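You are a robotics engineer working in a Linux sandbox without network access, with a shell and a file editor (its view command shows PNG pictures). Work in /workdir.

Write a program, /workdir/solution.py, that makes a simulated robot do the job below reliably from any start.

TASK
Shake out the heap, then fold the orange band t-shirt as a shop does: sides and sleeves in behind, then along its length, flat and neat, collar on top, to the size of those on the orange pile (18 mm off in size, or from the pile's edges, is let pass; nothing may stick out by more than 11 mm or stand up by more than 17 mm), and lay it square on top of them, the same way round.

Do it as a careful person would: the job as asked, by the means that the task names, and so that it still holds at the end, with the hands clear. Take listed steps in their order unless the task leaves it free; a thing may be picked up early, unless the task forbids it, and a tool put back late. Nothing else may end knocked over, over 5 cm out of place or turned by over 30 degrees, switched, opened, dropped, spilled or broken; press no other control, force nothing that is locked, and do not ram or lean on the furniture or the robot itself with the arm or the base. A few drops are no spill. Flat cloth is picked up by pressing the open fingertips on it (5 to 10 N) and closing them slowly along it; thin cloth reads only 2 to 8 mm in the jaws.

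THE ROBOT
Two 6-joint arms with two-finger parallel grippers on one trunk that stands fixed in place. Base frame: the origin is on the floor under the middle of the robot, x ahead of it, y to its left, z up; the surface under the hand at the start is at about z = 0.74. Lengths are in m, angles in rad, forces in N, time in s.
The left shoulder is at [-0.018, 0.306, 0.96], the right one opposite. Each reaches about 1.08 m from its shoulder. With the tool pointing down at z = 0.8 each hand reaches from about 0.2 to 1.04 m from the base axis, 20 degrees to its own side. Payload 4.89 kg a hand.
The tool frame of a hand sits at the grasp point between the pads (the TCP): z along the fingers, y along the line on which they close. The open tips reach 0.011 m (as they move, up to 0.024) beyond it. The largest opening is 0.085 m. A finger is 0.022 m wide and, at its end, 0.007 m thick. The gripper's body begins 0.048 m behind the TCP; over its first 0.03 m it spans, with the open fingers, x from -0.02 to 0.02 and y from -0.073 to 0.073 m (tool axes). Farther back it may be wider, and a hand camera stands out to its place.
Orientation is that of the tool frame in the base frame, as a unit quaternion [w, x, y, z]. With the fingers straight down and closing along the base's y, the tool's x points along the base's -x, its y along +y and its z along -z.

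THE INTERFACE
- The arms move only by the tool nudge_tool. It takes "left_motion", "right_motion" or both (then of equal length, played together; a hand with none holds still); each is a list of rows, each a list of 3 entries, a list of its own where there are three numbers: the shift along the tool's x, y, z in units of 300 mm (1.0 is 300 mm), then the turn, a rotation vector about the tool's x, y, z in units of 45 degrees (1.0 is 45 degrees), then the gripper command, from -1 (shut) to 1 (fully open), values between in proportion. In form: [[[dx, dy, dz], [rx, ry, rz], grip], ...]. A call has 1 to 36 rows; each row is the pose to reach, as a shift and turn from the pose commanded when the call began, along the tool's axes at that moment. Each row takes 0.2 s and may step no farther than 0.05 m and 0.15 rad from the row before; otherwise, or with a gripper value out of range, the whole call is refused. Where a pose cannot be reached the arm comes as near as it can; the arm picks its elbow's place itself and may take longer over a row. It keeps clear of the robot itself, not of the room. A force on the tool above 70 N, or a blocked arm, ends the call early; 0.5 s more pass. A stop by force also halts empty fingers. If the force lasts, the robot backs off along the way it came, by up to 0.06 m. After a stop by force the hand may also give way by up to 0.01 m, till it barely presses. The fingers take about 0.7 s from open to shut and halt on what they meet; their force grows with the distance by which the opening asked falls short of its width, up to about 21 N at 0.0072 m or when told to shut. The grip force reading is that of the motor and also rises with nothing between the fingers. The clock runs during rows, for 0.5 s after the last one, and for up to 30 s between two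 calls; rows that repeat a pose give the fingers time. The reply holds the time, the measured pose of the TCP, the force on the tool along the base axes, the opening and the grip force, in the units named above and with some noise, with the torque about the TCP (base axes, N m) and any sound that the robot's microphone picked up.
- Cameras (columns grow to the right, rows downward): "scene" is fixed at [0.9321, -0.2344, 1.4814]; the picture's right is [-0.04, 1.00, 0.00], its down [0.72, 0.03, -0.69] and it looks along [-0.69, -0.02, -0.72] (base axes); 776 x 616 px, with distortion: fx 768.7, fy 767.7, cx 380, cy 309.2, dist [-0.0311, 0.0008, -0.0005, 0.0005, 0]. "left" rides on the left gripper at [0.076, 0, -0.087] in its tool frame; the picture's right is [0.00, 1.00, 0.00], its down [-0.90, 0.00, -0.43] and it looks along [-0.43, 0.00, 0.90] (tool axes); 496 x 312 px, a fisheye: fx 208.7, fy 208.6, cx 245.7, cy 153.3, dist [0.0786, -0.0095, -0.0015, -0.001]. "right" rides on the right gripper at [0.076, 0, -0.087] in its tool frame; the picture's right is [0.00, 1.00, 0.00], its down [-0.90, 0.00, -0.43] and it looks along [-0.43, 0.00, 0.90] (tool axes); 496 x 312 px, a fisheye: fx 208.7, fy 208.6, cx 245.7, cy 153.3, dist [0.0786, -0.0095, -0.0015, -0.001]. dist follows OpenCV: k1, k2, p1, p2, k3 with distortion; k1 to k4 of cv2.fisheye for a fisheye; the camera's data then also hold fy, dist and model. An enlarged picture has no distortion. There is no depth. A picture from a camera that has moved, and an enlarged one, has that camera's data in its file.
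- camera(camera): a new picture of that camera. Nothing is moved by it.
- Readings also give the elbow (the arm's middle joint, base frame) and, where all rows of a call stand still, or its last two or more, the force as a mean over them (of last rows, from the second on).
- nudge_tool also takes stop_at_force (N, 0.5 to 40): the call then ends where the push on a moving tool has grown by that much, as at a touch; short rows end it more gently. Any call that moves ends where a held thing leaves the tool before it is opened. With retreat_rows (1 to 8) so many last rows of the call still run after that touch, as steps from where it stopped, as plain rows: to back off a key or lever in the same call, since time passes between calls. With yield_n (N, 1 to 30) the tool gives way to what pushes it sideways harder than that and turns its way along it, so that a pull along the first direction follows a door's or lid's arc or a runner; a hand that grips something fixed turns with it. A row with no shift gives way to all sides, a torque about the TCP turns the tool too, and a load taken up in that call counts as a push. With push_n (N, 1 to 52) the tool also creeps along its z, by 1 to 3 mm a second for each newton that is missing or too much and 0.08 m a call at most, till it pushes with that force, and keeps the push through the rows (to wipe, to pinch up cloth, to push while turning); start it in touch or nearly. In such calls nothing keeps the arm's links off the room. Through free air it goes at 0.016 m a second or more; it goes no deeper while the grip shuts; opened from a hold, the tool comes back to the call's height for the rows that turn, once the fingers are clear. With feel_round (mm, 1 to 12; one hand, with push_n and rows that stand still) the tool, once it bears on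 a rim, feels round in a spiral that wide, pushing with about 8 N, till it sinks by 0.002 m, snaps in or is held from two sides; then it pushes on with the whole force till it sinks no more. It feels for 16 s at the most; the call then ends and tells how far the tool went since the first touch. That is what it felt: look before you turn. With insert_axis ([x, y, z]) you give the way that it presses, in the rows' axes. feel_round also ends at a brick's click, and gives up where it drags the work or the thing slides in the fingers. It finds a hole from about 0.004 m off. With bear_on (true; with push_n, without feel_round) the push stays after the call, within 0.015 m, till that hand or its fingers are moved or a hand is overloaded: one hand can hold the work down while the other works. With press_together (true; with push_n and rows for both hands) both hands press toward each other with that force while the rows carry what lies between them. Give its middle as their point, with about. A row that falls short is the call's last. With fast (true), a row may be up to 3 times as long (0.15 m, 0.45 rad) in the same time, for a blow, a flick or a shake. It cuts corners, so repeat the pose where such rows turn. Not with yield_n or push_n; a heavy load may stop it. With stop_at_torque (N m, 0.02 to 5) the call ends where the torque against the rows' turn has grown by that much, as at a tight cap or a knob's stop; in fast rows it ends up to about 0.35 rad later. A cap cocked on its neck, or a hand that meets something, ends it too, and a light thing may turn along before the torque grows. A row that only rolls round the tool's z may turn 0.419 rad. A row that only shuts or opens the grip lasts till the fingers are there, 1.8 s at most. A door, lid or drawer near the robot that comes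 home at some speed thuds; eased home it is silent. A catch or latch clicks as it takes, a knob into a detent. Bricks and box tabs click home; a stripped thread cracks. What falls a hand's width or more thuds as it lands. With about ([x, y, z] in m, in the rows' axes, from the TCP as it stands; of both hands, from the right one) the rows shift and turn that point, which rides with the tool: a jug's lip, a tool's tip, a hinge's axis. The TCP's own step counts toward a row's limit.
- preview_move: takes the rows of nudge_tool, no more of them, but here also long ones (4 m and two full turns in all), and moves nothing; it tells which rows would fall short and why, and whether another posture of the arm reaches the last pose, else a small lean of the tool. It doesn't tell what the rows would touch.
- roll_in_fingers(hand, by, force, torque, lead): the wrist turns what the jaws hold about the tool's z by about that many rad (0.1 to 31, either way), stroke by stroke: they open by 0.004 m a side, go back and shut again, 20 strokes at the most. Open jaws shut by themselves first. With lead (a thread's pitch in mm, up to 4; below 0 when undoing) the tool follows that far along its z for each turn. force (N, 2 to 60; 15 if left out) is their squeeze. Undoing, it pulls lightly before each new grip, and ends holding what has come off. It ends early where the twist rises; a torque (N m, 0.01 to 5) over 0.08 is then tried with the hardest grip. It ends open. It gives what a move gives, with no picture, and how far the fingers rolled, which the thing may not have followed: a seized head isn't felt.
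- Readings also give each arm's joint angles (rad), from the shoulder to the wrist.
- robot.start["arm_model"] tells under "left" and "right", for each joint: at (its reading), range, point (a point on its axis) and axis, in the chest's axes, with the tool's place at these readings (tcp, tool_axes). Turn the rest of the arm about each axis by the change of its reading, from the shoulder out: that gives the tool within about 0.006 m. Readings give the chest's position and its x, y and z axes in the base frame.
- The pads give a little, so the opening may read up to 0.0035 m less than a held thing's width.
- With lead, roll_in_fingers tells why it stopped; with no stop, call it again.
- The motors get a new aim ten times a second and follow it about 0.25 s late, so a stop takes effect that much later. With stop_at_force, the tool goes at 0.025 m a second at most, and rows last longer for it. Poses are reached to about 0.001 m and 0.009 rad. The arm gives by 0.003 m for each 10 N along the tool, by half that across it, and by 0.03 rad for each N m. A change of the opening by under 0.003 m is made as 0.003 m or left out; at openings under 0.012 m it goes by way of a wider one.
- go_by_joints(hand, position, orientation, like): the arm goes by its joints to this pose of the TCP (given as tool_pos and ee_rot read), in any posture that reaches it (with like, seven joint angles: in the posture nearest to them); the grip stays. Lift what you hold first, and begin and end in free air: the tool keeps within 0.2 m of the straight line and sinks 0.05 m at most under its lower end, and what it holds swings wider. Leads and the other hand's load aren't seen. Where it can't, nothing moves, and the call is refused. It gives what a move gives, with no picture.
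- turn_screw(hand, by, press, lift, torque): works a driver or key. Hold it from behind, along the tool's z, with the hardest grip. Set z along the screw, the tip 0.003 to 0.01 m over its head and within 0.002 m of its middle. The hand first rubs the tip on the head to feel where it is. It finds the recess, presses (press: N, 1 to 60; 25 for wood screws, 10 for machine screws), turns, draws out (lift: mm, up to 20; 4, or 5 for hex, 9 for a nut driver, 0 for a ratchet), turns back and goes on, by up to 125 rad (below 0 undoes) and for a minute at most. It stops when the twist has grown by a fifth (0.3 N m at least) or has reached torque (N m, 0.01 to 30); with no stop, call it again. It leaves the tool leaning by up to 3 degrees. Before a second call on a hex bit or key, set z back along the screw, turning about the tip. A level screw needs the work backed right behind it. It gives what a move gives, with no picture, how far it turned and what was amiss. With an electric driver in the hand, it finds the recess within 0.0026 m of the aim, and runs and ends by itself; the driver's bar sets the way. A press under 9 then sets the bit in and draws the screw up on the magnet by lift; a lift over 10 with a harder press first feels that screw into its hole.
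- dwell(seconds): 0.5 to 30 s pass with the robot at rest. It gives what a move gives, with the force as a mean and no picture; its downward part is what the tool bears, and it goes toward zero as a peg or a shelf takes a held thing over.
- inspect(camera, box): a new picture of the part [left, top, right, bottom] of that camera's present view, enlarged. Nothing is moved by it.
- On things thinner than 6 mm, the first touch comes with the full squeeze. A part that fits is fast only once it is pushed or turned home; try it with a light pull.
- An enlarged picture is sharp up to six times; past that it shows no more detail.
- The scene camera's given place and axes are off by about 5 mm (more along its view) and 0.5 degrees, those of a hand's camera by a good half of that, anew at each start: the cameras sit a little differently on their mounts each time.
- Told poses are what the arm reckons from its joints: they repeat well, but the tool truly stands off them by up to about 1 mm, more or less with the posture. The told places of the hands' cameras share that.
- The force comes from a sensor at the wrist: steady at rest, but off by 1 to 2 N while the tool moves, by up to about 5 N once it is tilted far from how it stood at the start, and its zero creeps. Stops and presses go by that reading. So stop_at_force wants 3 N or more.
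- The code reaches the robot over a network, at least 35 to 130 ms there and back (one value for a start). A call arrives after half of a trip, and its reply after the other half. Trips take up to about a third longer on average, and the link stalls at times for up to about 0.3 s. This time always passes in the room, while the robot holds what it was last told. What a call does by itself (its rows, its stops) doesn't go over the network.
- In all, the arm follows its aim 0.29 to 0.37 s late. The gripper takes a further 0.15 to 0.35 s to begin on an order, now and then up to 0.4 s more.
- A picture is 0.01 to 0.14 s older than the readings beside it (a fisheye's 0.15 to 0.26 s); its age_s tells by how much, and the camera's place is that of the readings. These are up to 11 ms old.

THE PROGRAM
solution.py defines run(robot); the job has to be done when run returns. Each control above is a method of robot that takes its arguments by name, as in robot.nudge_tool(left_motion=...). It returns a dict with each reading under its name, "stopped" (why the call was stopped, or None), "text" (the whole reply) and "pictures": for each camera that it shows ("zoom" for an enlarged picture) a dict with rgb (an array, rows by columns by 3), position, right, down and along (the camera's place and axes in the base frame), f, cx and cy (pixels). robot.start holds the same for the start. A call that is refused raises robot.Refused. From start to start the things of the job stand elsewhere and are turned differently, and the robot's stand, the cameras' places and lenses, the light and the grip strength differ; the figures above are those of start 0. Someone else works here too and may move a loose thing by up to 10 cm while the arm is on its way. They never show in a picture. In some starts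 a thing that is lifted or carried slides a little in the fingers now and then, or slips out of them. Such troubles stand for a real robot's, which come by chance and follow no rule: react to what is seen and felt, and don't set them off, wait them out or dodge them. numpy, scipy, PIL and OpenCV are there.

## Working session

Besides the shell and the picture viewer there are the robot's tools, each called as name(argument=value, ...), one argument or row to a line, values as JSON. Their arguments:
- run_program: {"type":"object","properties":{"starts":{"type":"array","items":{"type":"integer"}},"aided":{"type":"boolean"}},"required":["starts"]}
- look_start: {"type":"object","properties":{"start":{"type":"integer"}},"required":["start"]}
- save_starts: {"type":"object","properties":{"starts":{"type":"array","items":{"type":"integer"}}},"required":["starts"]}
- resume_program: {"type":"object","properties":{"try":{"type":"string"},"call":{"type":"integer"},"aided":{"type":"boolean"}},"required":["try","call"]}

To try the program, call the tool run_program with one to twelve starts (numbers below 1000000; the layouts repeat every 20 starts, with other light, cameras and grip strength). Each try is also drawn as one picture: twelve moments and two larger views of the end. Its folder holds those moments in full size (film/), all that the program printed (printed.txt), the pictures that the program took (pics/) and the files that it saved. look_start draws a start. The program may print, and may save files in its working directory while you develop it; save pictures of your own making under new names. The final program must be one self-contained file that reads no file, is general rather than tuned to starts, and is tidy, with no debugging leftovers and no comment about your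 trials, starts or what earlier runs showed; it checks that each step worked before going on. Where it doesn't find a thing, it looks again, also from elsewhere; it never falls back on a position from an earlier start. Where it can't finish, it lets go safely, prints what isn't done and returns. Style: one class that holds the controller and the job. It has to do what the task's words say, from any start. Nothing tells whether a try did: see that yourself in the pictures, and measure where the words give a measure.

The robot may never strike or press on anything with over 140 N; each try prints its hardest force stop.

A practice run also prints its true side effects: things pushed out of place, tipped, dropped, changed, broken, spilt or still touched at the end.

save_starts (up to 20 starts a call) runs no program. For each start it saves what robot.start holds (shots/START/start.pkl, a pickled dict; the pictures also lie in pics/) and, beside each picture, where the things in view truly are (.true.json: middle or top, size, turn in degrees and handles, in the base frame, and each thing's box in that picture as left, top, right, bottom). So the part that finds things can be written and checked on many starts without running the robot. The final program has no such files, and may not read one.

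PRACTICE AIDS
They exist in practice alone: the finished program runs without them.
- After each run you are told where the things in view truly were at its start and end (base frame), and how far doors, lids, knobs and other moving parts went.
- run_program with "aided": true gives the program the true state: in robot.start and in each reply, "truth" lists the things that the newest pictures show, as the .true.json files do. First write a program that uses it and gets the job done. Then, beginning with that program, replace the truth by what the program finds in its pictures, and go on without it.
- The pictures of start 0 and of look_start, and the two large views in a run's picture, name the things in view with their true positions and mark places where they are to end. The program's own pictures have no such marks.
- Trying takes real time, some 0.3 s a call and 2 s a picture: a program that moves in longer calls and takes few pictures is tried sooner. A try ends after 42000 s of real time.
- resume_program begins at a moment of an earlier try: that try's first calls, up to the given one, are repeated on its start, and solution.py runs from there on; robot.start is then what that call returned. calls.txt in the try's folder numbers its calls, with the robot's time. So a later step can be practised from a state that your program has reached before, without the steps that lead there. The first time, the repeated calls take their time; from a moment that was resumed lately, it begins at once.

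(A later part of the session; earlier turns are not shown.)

```bash
cd /workdir; sed -n 1,420p dev/main.py
```

```text
"""Shakes out a heaped t-shirt, folds it as a shop does and lays it on the pile of folded ones.

Lengths are in m and angles in degrees. Heights count from the table top. On the shirt, v runs from
the middle of the hem to the collar and u across, to the left of v.
"""
import re
import time
from collections import namedtuple

import cv2
import numpy as np
from scipy.spatial import cKDTree
from scipy.spatial.distance import cdist
from scipy.spatial.transform import Rotation

# The robot
SIGN = {"left": 1, "right": -1}
SHOULDER = {hand: np.array([0.06, 0.42 * sign, 0.96]) for hand, sign in SIGN.items()}
UPPER_ARM, FOREARM = 0.425, 0.392
LEAST_STRETCH, MOST_STRETCH = 0.17, 0.812
LEFT_REACH = 1.078  # over the pile, without meeting the right shoulder
WIDE_OPEN = 0.085
CAMERA_PLACE = np.array([0.076, 0.0, -0.087])
CAMERA_AXES = np.array([[0.0, 1.0, 0.0], [-0.903, 0.0, -0.43], [-0.43, 0.0, 0.903]])
QUICK, BRISK, STEADY, GENTLE = 0.12, 0.09, 0.06, 0.03  # travel in one row
LAST_NEW_START, TIME_ALLOWED = 24000, 38000  # seconds

# An arm counts as a string of balls along its links: their shares in each joint, and their radii
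BALLS = np.vstack([np.linspace(np.eye(9)[link], np.eye(9)[link + 1], count + 1)[1:]
                   for link, count in enumerate((2, 9, 3, 9, 2, 2, 4, 1))])
BALL_RADII = BALLS @ (0.065, 0.097, 0.123, 0.07, 0.05, 0.064, 0.051, 0.04, 0.02)

# The table, and the map that pictures are redrawn to
TABLE = 0.74
PILE_TOP = 0.041
MAP_CORNER = np.array([0.2, -1.0])
MAP_CELL = 0.002
MAP_SIZE = (600, 500)
VIEWPOINTS = ((0.66, -0.26), (0.52, -0.15), (0.8, -0.5), (0.5, -0.5))

# The shirt
HEM_CORNER = np.array([0.172, 0.0])
HALF_SHIRT = np.array([HEM_CORNER, (0.175, 0.278), (0.212, 0.264), (0.269, 0.355),
                       (0.15, 0.436), (0.056, 0.48), (0.03, 0.463)])
SHIRT = np.vstack([HALF_SHIRT, HALF_SHIRT[::-1] * (-1, 1)])
LOWER_BODY = np.array([(0.174, 0.23), HEM_CORNER, HEM_CORNER * (-1, 1), (-0.174, 0.23)])
SIDE_FOLD = np.array([(0.08, 0.0), (0.0985, 0.48)])  # it tapers, so that the hem stays hidden behind
FLAT_ENOUGH = np.array([0.022, 0.066, 0.025])  # see flaws()

# Folding and stacking. A grip on the end of a strip is (skew, inset from the side, depth, lean).
HEM_GRIPS = {"left": (90, 0.03, 0.03, 0), "right": (90, 0.03, 0.03, 8)}
FOLD_GRIPS = {"left": (70, 0.03, 0.032, 27), "right": (90, 0.034, 0.032, 8)}
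PULL = 0.14         # toward the left hand, before the strip is folded
FOLD_ROLL = 0.027   # the fold rolls this far toward the hem when the shirt is turned over
SAG = 0.3           # the share of a slant that the hanging shirt gives back
OFF_PILE, STICKS_OUT, STANDS_UP = 0.018, 0.011, 0.017

Pose = namedtuple("Pose", "place axes gap")
Frame = namedtuple("Frame", "origin heading")
Patch = namedtuple("Patch", "points rim printed")
Tip = namedtuple("Tip", "place outward")
Grab = namedtuple("Grab", "anchor outward yaw lean gap step")


class Setback(Exception):
    """A step went wrong in such a way that the shirt has to be shaken out anew."""


class Missed(Setback):
    """A pinch came up empty; the shirt still lies as it did."""


# ---------------------------------------------------------------- geometry

def length(vector):
    return np.linalg.norm(vector, axis=-1)


def unit(vector):
    return np.asarray(vector, float) / (length(vector) + 1e-12)


def direction(heading):
    return np.array([np.cos(np.radians(heading)), np.sin(np.radians(heading))])


def heading_of(vector):
    return np.degrees(np.arctan2(vector[1], vector[0]))


def nearest_angle(angle, to, period=360):
    return (angle - to + period / 2) % period - period / 2 + to


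def frame_axes(frame):
    return np.array([direction(frame.heading + 90), direction(frame.heading)])


def to_world(frame, points):
    return frame.origin + np.asarray(points) @ frame_axes(frame)


def to_local(frame, points):
    return (points - frame.origin) @ frame_axes(frame).T


def along_line(corners, step=0.008):
    return np.vstack([np.linspace(a, b, max(1, int(length(b - a) / step)), endpoint=False)
                      for a, b in zip(corners, corners[1:])])


def half_width(v):
    """Of the shirt with its sides folded in; a fold bulges a little."""
    return np.interp(v, SIDE_FOLD[:, 1], SIDE_FOLD[:, 0]) + 0.003


def outline(folded=()):
    """Points round the flat shirt, with the given sides folded in."""
    points = along_line(np.vstack([SHIRT, SHIRT[:1]]))
    for side in folded:
        points[:, 0] = side * np.minimum(side * points[:, 0], half_width(points[:, 1]))
    return points


def fit(model, rim, frame, scales=(0.02, 0.012, 0.008, 0.005, 0.005), rounds=4):
    """Slides and turns the model's points onto the rim. Gives their frame and how far each is off."""
    tree = cKDTree(rim)
    for scale in np.repeat(scales, rounds):
        points = to_world(frame, model)
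        off, nearest = tree.query(points)
        weights = 1 / (1 + (off / scale) ** 2)
        middle = np.average(points, 0, weights)
        arm, pull = points - middle, rim[nearest] - points
        turn = weights @ (arm[:, 0] * pull[:, 1] - arm[:, 1] * pull[:, 0]) / (weights @ length(arm) ** 2)
        swing = turn * np.array([-1, 1]) * (frame.origin - middle)[::-1]
        frame = Frame(frame.origin + swing + np.average(pull, 0, weights), frame.heading + np.degrees(turn))
    return frame, tree.query(to_world(frame, model))[0]


def fit_box(rim, heading):
    """The frame in the middle of a folded shirt, turned to its straight sides, and its width and length."""
    frame = Frame(rim.mean(0), heading)
    for _ in range(4):
        local = to_local(frame, rim)
        low, high = np.percentile(local, (4, 96), axis=0)
        local -= (low + high) / 2
        sides = local[np.abs(local[:, 1]) < 0.36 * (high - low)[1]]
        slope = np.mean([np.polyfit(*sides[sides[:, 0] * side > 0].T[::-1], 1)[0] for side in (1, -1)])
        frame = Frame(to_world(frame, (low + high) / 2), frame.heading + np.degrees(np.arctan(slope)))
    return frame, high - low


# ---------------------------------------------------------------- hand poses

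def swing_to(hand, place):
    """The heading of the arm's plane with its wrist over this place."""
    way = np.subtract(place[:2], SHOULDER[hand][:2])
    return heading_of(way) + SIGN[hand] * np.degrees(np.arcsin(min(1, 0.134 / length(way))))


def arm_joints(hand, pose):
    """The bends of the arm from the shoulder to the wrist, then the gripper's body and its camera."""
    shoulder, fingers = SHOULDER[hand], pose.axes[:, 2]
    wrist = pose.place - 0.242 * fingers
    ahead = np.append(direction(swing_to(hand, wrist)), 0)
    aside = np.array([-ahead[1], ahead[0], 0])
    knuckle = wrist - 0.1 * unit(np.cross(fingers, aside))
    end = knuckle - aside * ((knuckle - shoulder) @ aside)
    span = np.clip(length(end - shoulder), 0.05, MOST_STRETCH)
    rise = (np.arctan2(end[2] - shoulder[2], (end - shoulder) @ ahead)
            + np.arccos((span ** 2 + UPPER_ARM ** 2 - FOREARM ** 2) / (2 * UPPER_ARM * span)))
    elbow = shoulder + UPPER_ARM * (np.cos(rise) * ahead + (0, 0, np.sin(rise)))
    inward = -0.138 * SIGN[hand] * aside
    return np.array([shoulder, shoulder + inward, elbow + inward, elbow, end, knuckle, wrist,
                     pose.place - 0.07 * fingers, pose.place + pose.axes @ CAMERA_PLACE])


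def stretch(hand, pose):
    joints = arm_joints(hand, pose)
    return length(joints[4] - joints[0])


def clearance(poses):
    left, right = (BALLS @ arm_joints(hand, poses[hand]) for hand in SIGN)
    return np.min(cdist(left, right) - BALL_RADII - BALL_RADII[:, None])


def tip_offset(axes, gap):
    """From the TCP to the point between the fingertips, taken at the level of their lowest corner."""
    beyond = 0.024 - 0.057 + np.sqrt(0.057 ** 2 - (gap / 2 - 0.005) ** 2)
    return beyond * axes[:, 2] - (0, 0, (gap / 2 + 0.007) * abs(axes[2, 1]) + 0.011 * abs(axes[2, 0]))


def fingertips(pose):
    """Spot and height of the fingertips."""
    tip = pose.place + tip_offset(pose.axes, pose.gap)
    return tip[:2], tip[2] - TABLE


def leaned(lean):
    return cv2.Rodrigues(np.radians((lean[1], -lean[0], 0.0)))[0]


def yawed(yaw):
    return Rotation.from_euler("z", yaw, degrees=True).as_matrix()


def pose_at(hand, spot, height, axes, gap):
    """Fingertips over the spot, the tool swung outward from these axes as far as reach needs."""
    farthest = unit((*unit(np.subtract(spot, SHOULDER[hand][:2])), -0.37))
    pivot, tried = unit(np.cross(axes[:, 2], farthest)), []
    for more in np.arange(0, np.arccos(min(1, axes[:, 2] @ farthest)) + 0.01, 0.035):
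        turned = cv2.Rodrigues(more * pivot)[0] @ axes
        pose = Pose(np.array([*spot, TABLE + height]) - tip_offset(turned, gap), turned, gap)
        tried.append((stretch(hand, pose), more, pose))
        if tried[-1][0] < MOST_STRETCH:
            break
    return min(tried)[2]


def kept_apart(poses):
    """The poses of both hands, one of them swung about its fingertips to let the other arm pass.

    Where the arms cross, the nearer hand lies down; side by side, the left one turns its wrist forward.
    """
    beyond = fingertips(poses["left"])[0][0] - fingertips(poses["right"])[0][0]
    hand = "right" if beyond > 0.1 else "left"
    (spot, height), (_, axes, gap) = fingertips(poses[hand]), poses[hand]
    flattest = min(np.cos(np.radians(np.interp(height, (0.01, 0.08, 0.2), (40, 60, 78)))), -axes[2, 2] - 0.001)
    options = [(clearance(poses), 0, poses)]
    for more in range(3, 80, 3):
        turned = (leaned((0, -SIGN[hand] * more)) if abs(beyond) > 0.1 else yawed(-more)) @ axes
        if options[-1][0] > 0 or -turned[2, 2] < flattest:
            break
        option = {**poses, hand: pose_at(hand, spot, height, turned, gap)}
        if stretch(hand, option[hand]) > MOST_STRETCH:
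            break
        options.append((clearance(option), more, option))
    return max(options)[2]


def hand_pose(hand, spot, height, yaw, lean=(0, 0), gap=0.0):
    """Fingers down but for `lean`, the level direction and angle that they point aside by."""
    return pose_at(hand, spot, height, leaned(lean) @ yawed(yaw) * (-1, 1, -1), gap)


def turn_between(start, end):
    return Rotation.from_matrix(start.axes.T @ end.axes).as_rotvec()


def blend(start, end, part):
    turn = Rotation.from_rotvec(part * turn_between(start, end)).as_matrix()
    return Pose(start.place + part * (end.place - start.place), start.axes @ turn,
                start.gap + part * (end.gap - start.gap))


def steps_between(start, end, pace):
    """Evenly spaced poses of both hands, up to and with the last."""
    count = int(np.ceil(max(max(length(end[hand].place - start[hand].place) / pace,
                                length(turn_between(start[hand], end[hand])) / min(0.38, 0.08 + 4 * pace), 1)
                            for hand in SIGN)))
    return [{hand: blend(start[hand], end[hand], (i + 1) / count) for hand in SIGN} for i in range(count)]


def row(start, pose):
    return [((pose.place - start.place) @ start.axes / 0.3).tolist(),
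            (turn_between(start, pose) / (np.pi / 4)).tolist(),
            float(np.clip(2 * pose.gap / WIDE_OPEN - 1, -1, 1))]


def grab_at(hand, edge, outward, bite, lean=(0, 0), step=0.0, turn=0):
    """A pinch of so much of this edge. The hand's yaw leaves room for the turn that is to follow.

    One finger presses on the cloth at the anchor, `step` higher than the other on a thick fold.
    """
    yaw = nearest_angle(heading_of(outward) - 90, swing_to(hand, edge) - np.clip(turn / 2, -78, 78), 180)
    return Grab(edge - bite * outward, outward, yaw, np.array(lean, float), bite + 0.016, step)


def pinch_pose(hand, grab, height, shut=0.0):
    gap = grab.gap * (1 - shut)
    inward = max(5, np.degrees(np.arctan(grab.step / (gap + 0.014))))
    spot = grab.anchor + (gap / 2 + 0.004 * shut) * grab.outward
    return hand_pose(hand, spot, height, grab.yaw, grab.lean - inward * grab.outward, gap)


def held_pose(hand, grab, spot, height, turn, lean):
    """The hand with the cloth of this grab turned by the matrix `turn` from how it lay.

    The fingers point in from the edge as nearly in the cloth's plane as this much lean allows.
    """
    axes = turn @ leaned(-90 * grab.outward) @ yawed(grab.yaw) * (-1, 1, -1)
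    excess = max(0, np.degrees(np.arccos(np.clip(-axes[2, 2], -1, 1))) - lean)
    raised = leaned(-excess * unit(axes[:2, 2])) @ turn @ leaned(-90 * grab.outward)
    return pose_at(hand, spot, height, raised @ leaned(grab.lean) @ yawed(grab.yaw) * (-1, 1, -1), 0.0)


def page_turn(grabs, held, line, outward, heights, leans, parts, allowance):
    """Stages that carry the held places in an arc back over the fold line; the parts run from 0 to 1."""
    for part in parts:
        turn = leaned(np.interp(part, (0, 0.3, 0.6, 1), (0, 75, 105, 180)) * outward)
        poses = {}
        for hand, grab in grabs.items():
            start = (held[hand] - line) @ outward
            radius = start - allowance * part
            spot = held[hand] + (radius * np.cos(np.pi * part) - start) * outward
            height = max(0.015 * (part == 0), 0.004 + (heights[hand] - 0.004) * part + 0.8 * radius * np.sin(np.pi * part))
            poses[hand] = held_pose(hand, grab, spot, height, turn, np.interp(part, (0, 0.5, 1), leans[hand]))
        yield STEADY if part else GENTLE, poses


def in_the_way(clutter, grab):
    """Whether the fingers would sweep over any of these places."""
    u, v = to_local(Frame(grab.anchor, heading_of(grab.outward)), clutter).T
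    return np.sum((np.abs(u) < 0.017) & (v > -0.012) & (v < grab.gap + 0.013)) > 2


def plan_grabs(tips, clutter, turn=0, way=None):
    """Pinches of these tips, closing along `way` or as nearly so as there is room for; or None."""
    options = sorted(((swivel, slant) for swivel in range(-90, 91, 15) for slant in range(-32, 33, 8)),
                     key=lambda option: abs(option[0]) + 2 * abs(option[1]))
    grabs, poses = {}, {}
    for hand in sorted(tips, key=lambda hand: -tips[hand].place[0]):
        place, outward = tips[hand]
        for swivel, slant in options:
            heading = heading_of(outward if way is None else way) + swivel
            closing = direction(heading)
            if closing @ outward < -0.01:
                continue
            grabs[hand] = grab_at(hand, place - 0.022 * outward + 0.02 * closing, closing, 0.028,
                                  slant * direction(heading + 90), turn=turn)
            pose = poses[hand] = pinch_pose(hand, grabs[hand], 0.0)
            if (0.03 < -pose.axes[:2, 2] @ closing < 0.16 and pose.axes[2, 2] < -0.82
                    and LEAST_STRETCH < stretch(hand, pose) and not in_the_way(clutter, grabs[hand])
                    and (len(poses) < 2 or clearance(poses) > 0)):
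                break
        else:
            return None
    return grabs


# ---------------------------------------------------------------- pictures

def top_view(picture, height):
    """The picture redrawn as a map of the level plane at this height."""
    lens = np.array([[picture["f"], 0, picture["cx"]], [0, picture["f"], picture["cy"]], [0, 0, 1]])
    axes = np.array([picture["right"], picture["down"], picture["along"]])
    corner = np.array([*MAP_CORNER, TABLE + height]) - picture["position"]
    plane = np.column_stack([(0, MAP_CELL, 0), (MAP_CELL, 0, 0), corner])
    return cv2.warpPerspective(picture["rgb"], lens @ axes @ plane, MAP_SIZE,
                               flags=cv2.INTER_LINEAR | cv2.WARP_INVERSE_MAP)


def disk(radius):
    return cv2.getStructuringElement(cv2.MORPH_ELLIPSE, (2 * round(radius / MAP_CELL) + 1,) * 2)


def filled(points):
    """Map mask of the convex hull of these places."""
    cells = np.round((points - MAP_CORNER) / MAP_CELL).astype(np.int32)[:, ::-1].copy()
    return cv2.fillConvexPoly(np.zeros(MAP_SIZE[::-1], np.uint8), cv2.convexHull(cells), 1)


def places(mask):
    return MAP_CORNER + MAP_CELL * np.argwhere(mask)


def area(patch):
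    return len(patch.points) * MAP_CELL ** 2


def enclosing(patch):
    """Middle and radius of the smallest circle round a patch."""
    return cv2.minEnclosingCircle(patch.rim.astype(np.float32))


def colours(image):
    """Brightness, greenness and blueness of a map as against the wood's, and the mask of the table."""
    red, green, blue = cv2.split(cv2.GaussianBlur(image.astype(np.float32), (0, 0), 0.7) + 1)
    green, blue = np.log(green / red), np.log(blue / red)
    wood = (red > 70) & (green > -0.48) & (green < -0.1) & (blue < -0.25)
    if wood.sum() < 500:
        return red, green, blue, np.zeros_like(wood)
    light, green, blue = red / np.median(red[wood]), green - np.median(green[wood]), blue - np.median(blue[wood])
    wood = (light > 0.3) & (np.abs(green) < 0.12) & (np.abs(blue) < 0.25)
    bright = wood | (is_orange(green, blue) & (light > 0.4))
    _, labels, stats, _ = cv2.connectedComponentsWithStats(
        cv2.morphologyEx(bright.astype(np.uint8), cv2.MORPH_OPEN, disk(0.006)))
    if len(stats) > 1:
        wood &= labels == 1 + np.argmax(stats[1:, cv2.CC_STAT_AREA])
    return light, green, blue, filled(places(wood)) > 0 if wood.any() else wood


def is_orange(green, blue):
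    return (green < -0.21) & (green > -0.8) & (blue < -0.12)


def cloth_patches(image, hidden=0):
    """The orange patches on the table, with their print filled in; the largest first."""
    light, green, blue, table = colours(image)
    orange = is_orange(green, blue) & (light > 0.12) & table & (hidden == 0)
    pale = (blue > 0.05) & (green > -0.1)
    inked = (green < -0.1) | (pale & (blue > 0.15) & (light > 0.92))
    near = cv2.dilate(cv2.morphologyEx(orange.astype(np.uint8), cv2.MORPH_OPEN, disk(0.008)), disk(0.024))
    mask = cv2.morphologyEx(orange * near, cv2.MORPH_CLOSE, disk(0.008))
    mask |= inked * cv2.morphologyEx(mask, cv2.MORPH_CLOSE, disk(0.03))
    mask = cv2.morphologyEx(cv2.morphologyEx(mask, cv2.MORPH_CLOSE, disk(0.008)), cv2.MORPH_OPEN, disk(0.004))
    patches = []
    for contour in cv2.findContours(mask, cv2.RETR_EXTERNAL, cv2.CHAIN_APPROX_NONE)[0]:
        if cv2.contourArea(contour) * MAP_CELL ** 2 > 0.01:
            inside = cv2.drawContours(np.zeros_like(mask), [contour], 0, 1, cv2.FILLED) > 0
            patches.append(Patch(places(inside), MAP_CORNER + MAP_CELL * contour[:, 0, ::-1], places(inside & pale)))
    return sorted(patches, key=area, reverse=True)


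def other_things(image, shirt, known):
    """Map mask of what else lies on the table. What the picture doesn't show stays as known."""
    _, green, blue, table = colours(image)
    shown = cv2.erode(table.astype(np.uint8), disk(0.008)) > cv2.dilate(filled(shirt.rim), disk(0.03))
    return np.where(shown, (np.abs(green) > 0.17) | (np.abs(blue) > 0.35), known)
```

```bash
cd /workdir; sed -n 420,800p dev/main.py
```

```text
    return np.where(shown, (np.abs(green) > 0.17) | (np.abs(blue) > 0.35), known)


def grain(picture):
    grey = np.log(picture["rgb"].sum(2, dtype=np.float32) + 30)
    fine = cv2.GaussianBlur(grey, (0, 0), 1.3) - cv2.GaussianBlur(grey, (0, 0), 5)
    return {**picture, "rgb": fine / np.sqrt(cv2.GaussianBlur(fine ** 2, (0, 0), 5) + 1e-5)}


def relief(pictures, inside):
    """How far each place of this mask on the pile stands above the middle level of them all.

    A place has the height at which the cloth's grain in the two pictures matches best.
    """
    first, second = map(grain, pictures)
    heights = PILE_TOP + np.arange(-0.004, 0.07, 0.0015)
    match = np.array([cv2.GaussianBlur(top_view(first, height) * top_view(second, height), (0, 0), 3)[inside]
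                      for height in heights])
    found, rise = heights[match.argmax(0)], np.zeros(inside.shape, np.float32)
    rise[inside] = np.where(match.max(0) > 0.3, found - np.median(found), 0)
    return cv2.morphologyEx(rise, cv2.MORPH_OPEN, disk(0.006))[inside]


def corners_of(patch, radius=0.04):
    """The tips of a patch, the sharpest first."""
    hull = cv2.convexHull(patch.rim.astype(np.float32))
    rim = np.array([place for place in patch.rim if cv2.pointPolygonTest(hull, tuple(place), True) < 0.004])
    tree = cKDTree(patch.points[::3])
    around = tree.query_ball_point(rim, radius)
    share = np.array([len(near) for near in around]) * 3 * MAP_CELL ** 2 / (np.pi * radius ** 2)
    tips = []
    for i in np.argsort(share):
        if (share[i] < 0.4 or not tips) and all(length(rim[i] - place) > 0.05 for place, _ in tips):
            tips.append(Tip(rim[i], unit(rim[i] - tree.data[around[i]].mean(0))))
    return tips


def loose_end(patch):
    """The tab that pokes out most clearly between two notches of the rim; likely a cuff or a corner."""
    before, after = patch.rim - np.roll(patch.rim, 7, 0), np.roll(patch.rim, -7, 0) - patch.rim
    bend = np.arctan2(before[:, 0] * after[:, 1] - before[:, 1] * after[:, 0], np.sum(before * after, 1))
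    bend *= np.sign(bend.sum())
    notches = [np.max([-np.roll(bend, side * cells) for cells in range(20)], 0) for side in (1, -1)]
    place = patch.rim[np.argmax(np.minimum(bend, 2 * np.minimum(*notches)))]
    return Tip(place, unit(place - patch.points[length(patch.points - place) < 0.04].mean(0)))


def nearest_tips(tips, marks, within):
    """The tips at these two places, or None."""
    found = [min(tips, key=lambda tip: length(tip.place - mark)) for mark in marks]
    return found if all(length(tip.place - mark) < within for tip, mark in zip(found, marks)) else None


def draped_shirt(patch, held):
    """A shirt laid down from two hands lies folded along the line between them.

    Finds the line on the shirt that gives this patch, and so where the points of SHIRT lie; or None.
    """
    middle = np.mean(held, 0)
    frame = Frame(middle, nearest_angle(heading_of(held[0] - held[1]) + 90,
                                        heading_of(patch.points.mean(0) - middle), 180))
    u, v = to_local(frame, patch.rim).T
    low, high = u[v < 0.05].min(initial=0), u[v < 0.05].max(initial=0)
    frame = frame._replace(origin=to_world(frame, ((low + high) / 2, 0)))

    def drawn(*shapes):
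        mask = np.zeros((100, 140), np.uint8)
        for shape in shapes:
            cv2.fillPoly(mask, [np.round((shape + (0.35, 0)) / 0.005).astype(np.int32)], 1)
        return mask

    seen, best, found = drawn(to_local(frame, patch.rim)), 0.84, None
    ring = along_line(np.vstack([SHIRT, SHIRT[:1]]), 0.02)
    for a in ring[ring[:, 0] >= 0]:
        for b in ring[np.abs(length(ring - a) - max(0.2, high - low - 0.025)) < 0.05]:
            shape = to_local(Frame((a + b) / 2, heading_of(a - b) - 90), SHIRT) * ((high - low) / length(a - b), 0.92)
            mask = drawn(shape, shape * (1, -1))
            overlap = np.sum(mask & seen) / np.sum(mask | seen)
            if overlap > best:
                best, found = overlap, to_world(frame, np.column_stack([shape[:, 0], np.abs(shape[:, 1])]))
    return found


def find_hem(patch):
    """The shirt's frame if its hem and lower sides lie open, else None. Wrinkles may narrow it a little."""
    best, frame = 0.68, None
    for heading in range(0, 360, 15):
        axes = frame_axes(Frame(0, heading))
        u, v = axes @ patch.points[::10].T
        hem = np.percentile(v, 1)
        start = Frame((np.median(u[v < hem + 0.2]), hem) @ axes, heading)
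        for narrowed in (1, 0.93):
            model = along_line(LOWER_BODY * (narrowed, 1), 0.012)
            found, off = fit(model, patch.rim, start, rounds=2)
            sides = [np.mean(off[(model[:, 0] * side > 0) & (model[:, 1] > 0)] < 0.01) for side in (1, -1)]
            share = np.mean(off < 0.01) * narrowed
            u, v = to_local(found, patch.rim).T
            if share > best and min(sides) > 0.35 and v.min() > -0.025 and np.abs(u[v < 0.1]).max(initial=0) < 0.205:
                best, frame = share, fit(model, patch.rim, found)[0]
    return frame


def edge_at(patch, frame, outward, across):
    """Where the patch ends toward `outward` ((u, v), along an axis) at this place on the other axis."""
    local = to_local(frame, patch.rim)
    off = np.abs(local @ np.abs(outward[::-1]) - across)
    strip = local[off < off.min() + 0.008]
    return to_world(frame, np.max(strip @ outward) * np.array(outward) + across * np.abs(outward[::-1]))


def sleeve_tip(patch, frame, side):
    local = to_local(frame, patch.rim) * (side, 1)
    reach = np.where(local[:, 1] > 0.22, local[:, 0] + 0.2 * local[:, 1], -1)
    return patch.rim[reach > reach.max() - 0.002].mean(0)


def sleeve_sag(patch, frame, side):
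    """The move of its tip that draws a sleeve out flat where it has swung toward the hem."""
    neck = to_local(frame, edge_at(patch, frame, (0, 1), 0)) + (0.056, 0.01)
    rim, tip = (to_local(frame, points) * (side, 1) - neck for points in (patch.rim, sleeve_tip(patch, frame, side)))
    shoulder = max(heading_of(point) for point in rim[(np.abs(length(rim) - 0.16) < 0.004) & (rim[:, 0] > 0)])
    swing = np.clip(min(-30 - heading_of(tip), 2 * (-29 - shoulder)), 0, 15)
    return (length(tip) * direction(heading_of(tip) + swing) - tip) * (side, 1) @ frame_axes(frame)


def overhang(patch, frame, size):
    """How far the patch passes this box: to the left, to the right, at the collar and at the fold."""
    local = to_local(frame, patch.rim)
    return np.column_stack([local.max(0), -local.min(0)]).ravel() - np.repeat(size, 2) / 2


def flaws(patch, frame):
    """How far the patch is from the flat shirt: at the body and neck, at the sleeves, and sticking out."""
    model, local = outline(), to_local(frame, patch.rim)
    off = cKDTree(local).query(model)[0]
    body = (model[:, 1] < 0.2) | (np.abs(model[:, 0]) < 0.11)
    beyond = max(-cv2.pointPolygonTest(SHIRT.astype(np.float32), (u, v), True) for u, v in local[::3] if v > 0.33 or v < 0.15) \
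        if local[:, 1].max() > 0.35 else 1.0
    return np.array([off[body].max(), off[~body].max(), beyond])


def face_up(patch, frame):
    u, v = to_local(frame, patch.printed).T
    return np.sum((np.abs(u) < 0.1) & (v > 0.2) & (v < 0.29)) * MAP_CELL ** 2 > 0.0002


class ShirtFolder:
    """Drives the two arms and does the job."""

    def __init__(self, robot):
        self.robot = robot
        self.reading = robot.start
        self.aim = {hand: self.measured(hand, WIDE_OPEN) for hand in SIGN}
        self.began = time.time()
        self.camera_shift = np.zeros(3)
        self.twist = {}           # each hand's yaw, counted from the line between the two
        self.last_held = []       # where the hands last let go
        self.pile = self.pile_rim = self.pile_size = None
        self.shirt = self.frame = None
        self.clutter = np.zeros(MAP_SIZE[::-1], bool)
        self.carried = False      # whether the shirt has been over the pile
        self.stands_up = 0.0

    # ------------------------------------------------------------ moving

    def measured(self, hand, gap):
        w, x, y, z = self.reading[hand + "_ee_rot"]
        return Pose(np.array(self.reading[hand + "_tool_pos"], float),
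                    Rotation.from_quat([x, y, z, w]).as_matrix(), gap)

    def tip(self, hand):
        return fingertips(self.aim[hand])

    def holds(self, hand):
        return self.aim[hand].gap < 0.01 and self.reading[hand + "_grip_width"] > 0.0006

    def path(self, stages):
        """The rows for stages of (pace, {hand: pose}); a hand that a stage leaves out stays."""
        rows = [dict(self.aim)]
        for pace, poses in stages:
            for step in steps_between(rows[-1], kept_apart({**rows[-1], **poses}), pace):
                rows += steps_between(rows[-1], kept_apart(step), min(0.145, 2 * pace))
        return rows[1:]

    def motions(self, rows):
        return {hand + "_motion": [row(self.aim[hand], poses[hand]) for poses in rows] for hand in SIGN}

    def move(self, *stages, stop_at_force=None):
        """Goes through the stages. A stop that wasn't asked for is a setback."""
        rows = self.path(stages)
        options = {"stop_at_force": stop_at_force} if stop_at_force else {"fast": True}
        while rows:
            part = rows[:36]
            self.reading = self.robot.nudge_tool(**self.motions(part), **options)
            arrived = [self.note_arrival(hand, pose) for hand, pose in part[-1].items()]
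            eased = re.search(r"row (\d+).*left the tool", self.reading["stopped"] or "")
            if all(arrived):
                rows = rows[36:]
            elif stop_at_force:
                return
            else:
                # Cloth that only settles in the fingers also stops a call.
                done = min(int(eased[1]), len(part)) if eased else 0
                if not done or not all(self.holds(hand) for hand, pose in part[done - 1].items() if pose.gap == 0):
                    raise Setback(self.reading["stopped"] or "a hand could not go all the way")
                rows = self.path([(STEADY, part[done - 1])]) + rows[done:]

    def note_arrival(self, hand, goal):
        """Keeps track of the pose that the robot was last told; tells whether the hand got to its goal."""
        actual = self.measured(hand, goal.gap)
        loaded = length(self.reading[hand + "_wrist_force"]) > 3
        if (self.reading["stopped"] or length(actual.place - goal.place) > 0.015
                or length(turn_between(goal, actual)) > 0.1):
            width = self.reading[hand + "_grip_width"]
            self.aim[hand] = actual._replace(gap=width if width > 0.018 else 0.0)
            return False
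        self.aim[hand] = goal if loaded else blend(goal, actual, 0.4)
        return True

    def pair(self, middle, height, heading, span, inward=(0, 0), ahead=(0, 0)):
        """Both hands, shut, on a level line that runs from the right one to the left one.

        Their fingers lean toward each other by `inward` and square to the line by `ahead`, each (left, right).
        """
        line, poses = direction(heading), {}
        for (hand, sign), toward, square in zip(SIGN.items(), inward, ahead):
            spot = middle + sign * span / 2 * line
            swing, roll = swing_to(hand, spot), 162 - 45 * height
            yaw = np.clip(heading + self.twist[hand], swing - roll, swing + roll)
            poses[hand] = hand_pose(hand, spot, height, yaw, square * direction(heading - 90) - sign * toward * line)
        return poses

    def approach(self, grabs, floor=0.0):
        return [(pace, {hand: pinch_pose(hand, grab, floor + height) for hand, grab in grabs.items()})
                for pace, height in ((QUICK, 0.08), (STEADY, 0.02), (0.02, 0.001))]

    def can_pinch(self, grabs):
        return bool(grabs) and "would fall short" not in self.robot.preview_move(
            **self.motions(self.path(self.approach(grabs))[:36]))["text"]

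    def pinch(self, grabs, floor=0.0, least=0.0):
        """One finger presses on the cloth, the other sweeps its edge up against it. Gives the places held."""
        try:
            self.move(*self.approach(grabs, floor))
            level = {}
            for hand in grabs:
                force = self.reading[hand + "_wrist_force"][2]
                level[hand] = floor + 0.001 + np.clip((force - 7) / 3300, -0.003, 0.01) - 0.001 * (force < 2)
            # The jaws answer later than the arm, so their order runs one row ahead.
            self.move(*[(STEADY, {hand: pinch_pose(hand, grab, level[hand] + 0.00022 * i, min(i / 4, 1))._replace(
                gap=max(0, grab.gap * (3 - i) / 4)) for hand, grab in grabs.items()}) for i in range(7)])
        except Setback as setback:
            raise Missed(str(setback)) from setback
        if not all(self.holds(hand) and self.reading[hand + "_grip_width"] > least for hand in grabs):
            raise Missed("a pinch did not take the cloth")
        return {hand: self.tip(hand)[0] for hand in grabs}

    def pinch_pair(self, grabs):
        """Pinches with both hands. Gives the middle, heading and length of the line between them."""
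        held = self.pinch(grabs)
        line = held["left"] - held["right"]
        heading = nearest_angle(heading_of(line), 90)
        self.twist = {hand: grab.yaw - heading for hand, grab in grabs.items()}
        return (held["left"] + held["right"]) / 2, heading, length(line)

    def let_go(self, onward=None, sweep=0.0, gap=0.045):
        """Opens the shut hands toward the cloth's free edge, strokes that edge down and rises."""
        hands = [hand for hand in SIGN if self.aim[hand].gap < 0.01]
        self.last_held = [self.tip(hand)[0] for hand in hands]

        def poses(shift, rise, opened):
            result = {}
            for hand in hands:
                (spot, height), axes = self.tip(hand), self.aim[hand].axes
                spot = spot + shift * (onward[hand] if onward else 0)
                result[hand] = pose_at(hand, spot, height + rise, axes, opened * gap)._replace(gap=gap)
            return result

        if hands:
            stages = [(STEADY, poses(part * gap / 2, 0.0005 * (i + 1), part)) for i, part in enumerate((0, 0.3, 0.7, 1))]
            self.move(*stages, (0.015, poses(gap / 2 + sweep, 0.003, 1)), (GENTLE, poses(gap / 2 + sweep, 0.03, 1)))

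    def hover(self, spot, height=0.53, yaw=0):
        """Brings the right hand's camera over the table and the left hand out of its view."""
        goal = {"left": hand_pose("left", (0.5, 0.2), 0.26, -40, gap=WIDE_OPEN),
                "right": hand_pose("right", spot, height, yaw, gap=WIDE_OPEN)}
        rise = {}
        for hand, pose in self.aim.items():
            here, level = self.tip(hand)
            if level < 0.12:
                rise[hand] = pose_at(hand, here + 0.04 * unit(goal[hand].place[:2] - here), level + 0.07, pose.axes, pose.gap)
        self.move(*[(QUICK, poses) for poses in (rise, goal) if poses])

    # ------------------------------------------------------------ looking

    def picture(self, middle, radius, height):
        """An enlarged picture round this spot."""
        pose = self.measured("right", 0)
        sight = np.array([*middle, TABLE + height]) - pose.place - pose.axes @ CAMERA_PLACE
        x, y, z = CAMERA_AXES @ (sight @ pose.axes)
        column, line = (246, 154) + 215 * np.arctan2(np.hypot(x, y), z) * unit((x, y))
        half = np.clip(215 * np.arctan(radius / length(sight)), 40, 190)
        column, line = np.clip(column, half, 495 - half), np.clip(line, 12, 299)
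        tall = min(half, line, 311 - line)
        box = [int(value) for value in (column - half, line - tall, column + half, line + tall)]
        picture = self.robot.inspect(camera="right", box=box)["pictures"]["zoom"]
        return {**picture, "position": picture["position"] + pose.axes @ self.camera_shift}

    def map_of(self, middle, radius, height):
        return top_view(self.picture(middle, radius, height), height)

    def look_down(self, spot, height, yaw=0, hidden=0):
        """The cloth right under the camera, seen without slant."""
        self.hover(spot + CAMERA_PLACE[0] * direction(yaw), 0.45, yaw)
        patches = cloth_patches(self.map_of(spot, 0.24, height), hidden)
        return min(patches, key=lambda patch: length(patch.points.mean(0) - spot), default=None)

    def take_as_pile(self, patch):
        """Notes the pile's place if this patch is a printed rectangle; the print lies at the folded end."""
        if patch is None or len(patch.printed) < 200:
            return False
        _, sides, angle = cv2.minAreaRect(patch.rim.astype(np.float32))
        if area(patch) < 0.86 * sides[0] * sides[1] or not 0.185 < min(sides) <= max(sides) < 0.29:
            return False
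        to_collar = heading_of(patch.points.mean(0) - patch.printed.mean(0))
        self.pile, self.pile_size = fit_box(patch.rim, nearest_angle(angle, to_collar, 90))
        self.pile_rim = patch.rim
        return True

    def find_pile(self):
        """Measures the pile from straight above, searching the table if it isn't where it was."""
        hidden = cv2.dilate(filled(self.shirt.rim), disk(0.012)) if self.shirt else 0
        if self.pile and self.take_as_pile(self.look_down(self.pile.origin, 0.03, hidden=hidden)):
            return
        for spot in ((0.52, -0.55),) + VIEWPOINTS:
            self.hover(spot)
            if any(self.take_as_pile(patch) for patch in cloth_patches(self.map_of(spot, 0.42, 0.03), hidden)):
                self.take_as_pile(self.look_down(self.pile.origin, 0.03, hidden=hidden))
                return
        raise Setback("the pile was not found")

    def align_camera(self):
        """Seen with the hand turned half round, the pile is off by twice the camera's error."""
        before = self.pile, self.pile_size, self.pile_rim
        self.hover(self.pile.origin, 0.45, -90)
        if self.take_as_pile(self.look_down(self.pile.origin, 0.03, -180)):
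            error = (self.pile.origin - before[0].origin) / 2
            if length(error) < 0.015:
                self.camera_shift += (-error[0], error[1], 0)
                before = Frame(before[0].origin + error, before[0].heading), before[1], before[2] + error
        self.pile, self.pile_size, self.pile_rim = before
        self.hover(self.pile.origin, 0.5, -90)

    def look_for_shirt(self, height):
        """The shirt as it lies beside the pile, or None."""
        hidden = cv2.dilate(filled(self.pile_rim), disk(0.018))
        for spot in VIEWPOINTS:
            self.hover(spot)
            image = self.map_of(np.subtract(spot, (0.04, 0)), 0.44, height)
            patches = cloth_patches(image, hidden)
            if patches:
                middle, radius = enclosing(patches[0])
                closer = cloth_patches(self.map_of(middle, radius + 0.07, height), hidden)
                shirt = closer[0] if closer and area(closer[0]) > 0.9 * area(patches[0]) else patches[0]
                self.clutter = other_things(image, shirt, self.clutter)
                return shirt
        return None

    def survey(self, height=0.004):
        self.shirt = self.look_for_shirt(height)
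        if self.shirt is None and self.carried:
            self.take_off_pile()
            self.shirt = self.look_for_shirt(height)
        self.require(self.shirt, "the shirt was not found")

    def require(self, condition, complaint):
        if not condition:
            raise Setback(complaint)

    def still_holding(self, hands):
        if not all(self.holds(hand) for hand in hands):
```

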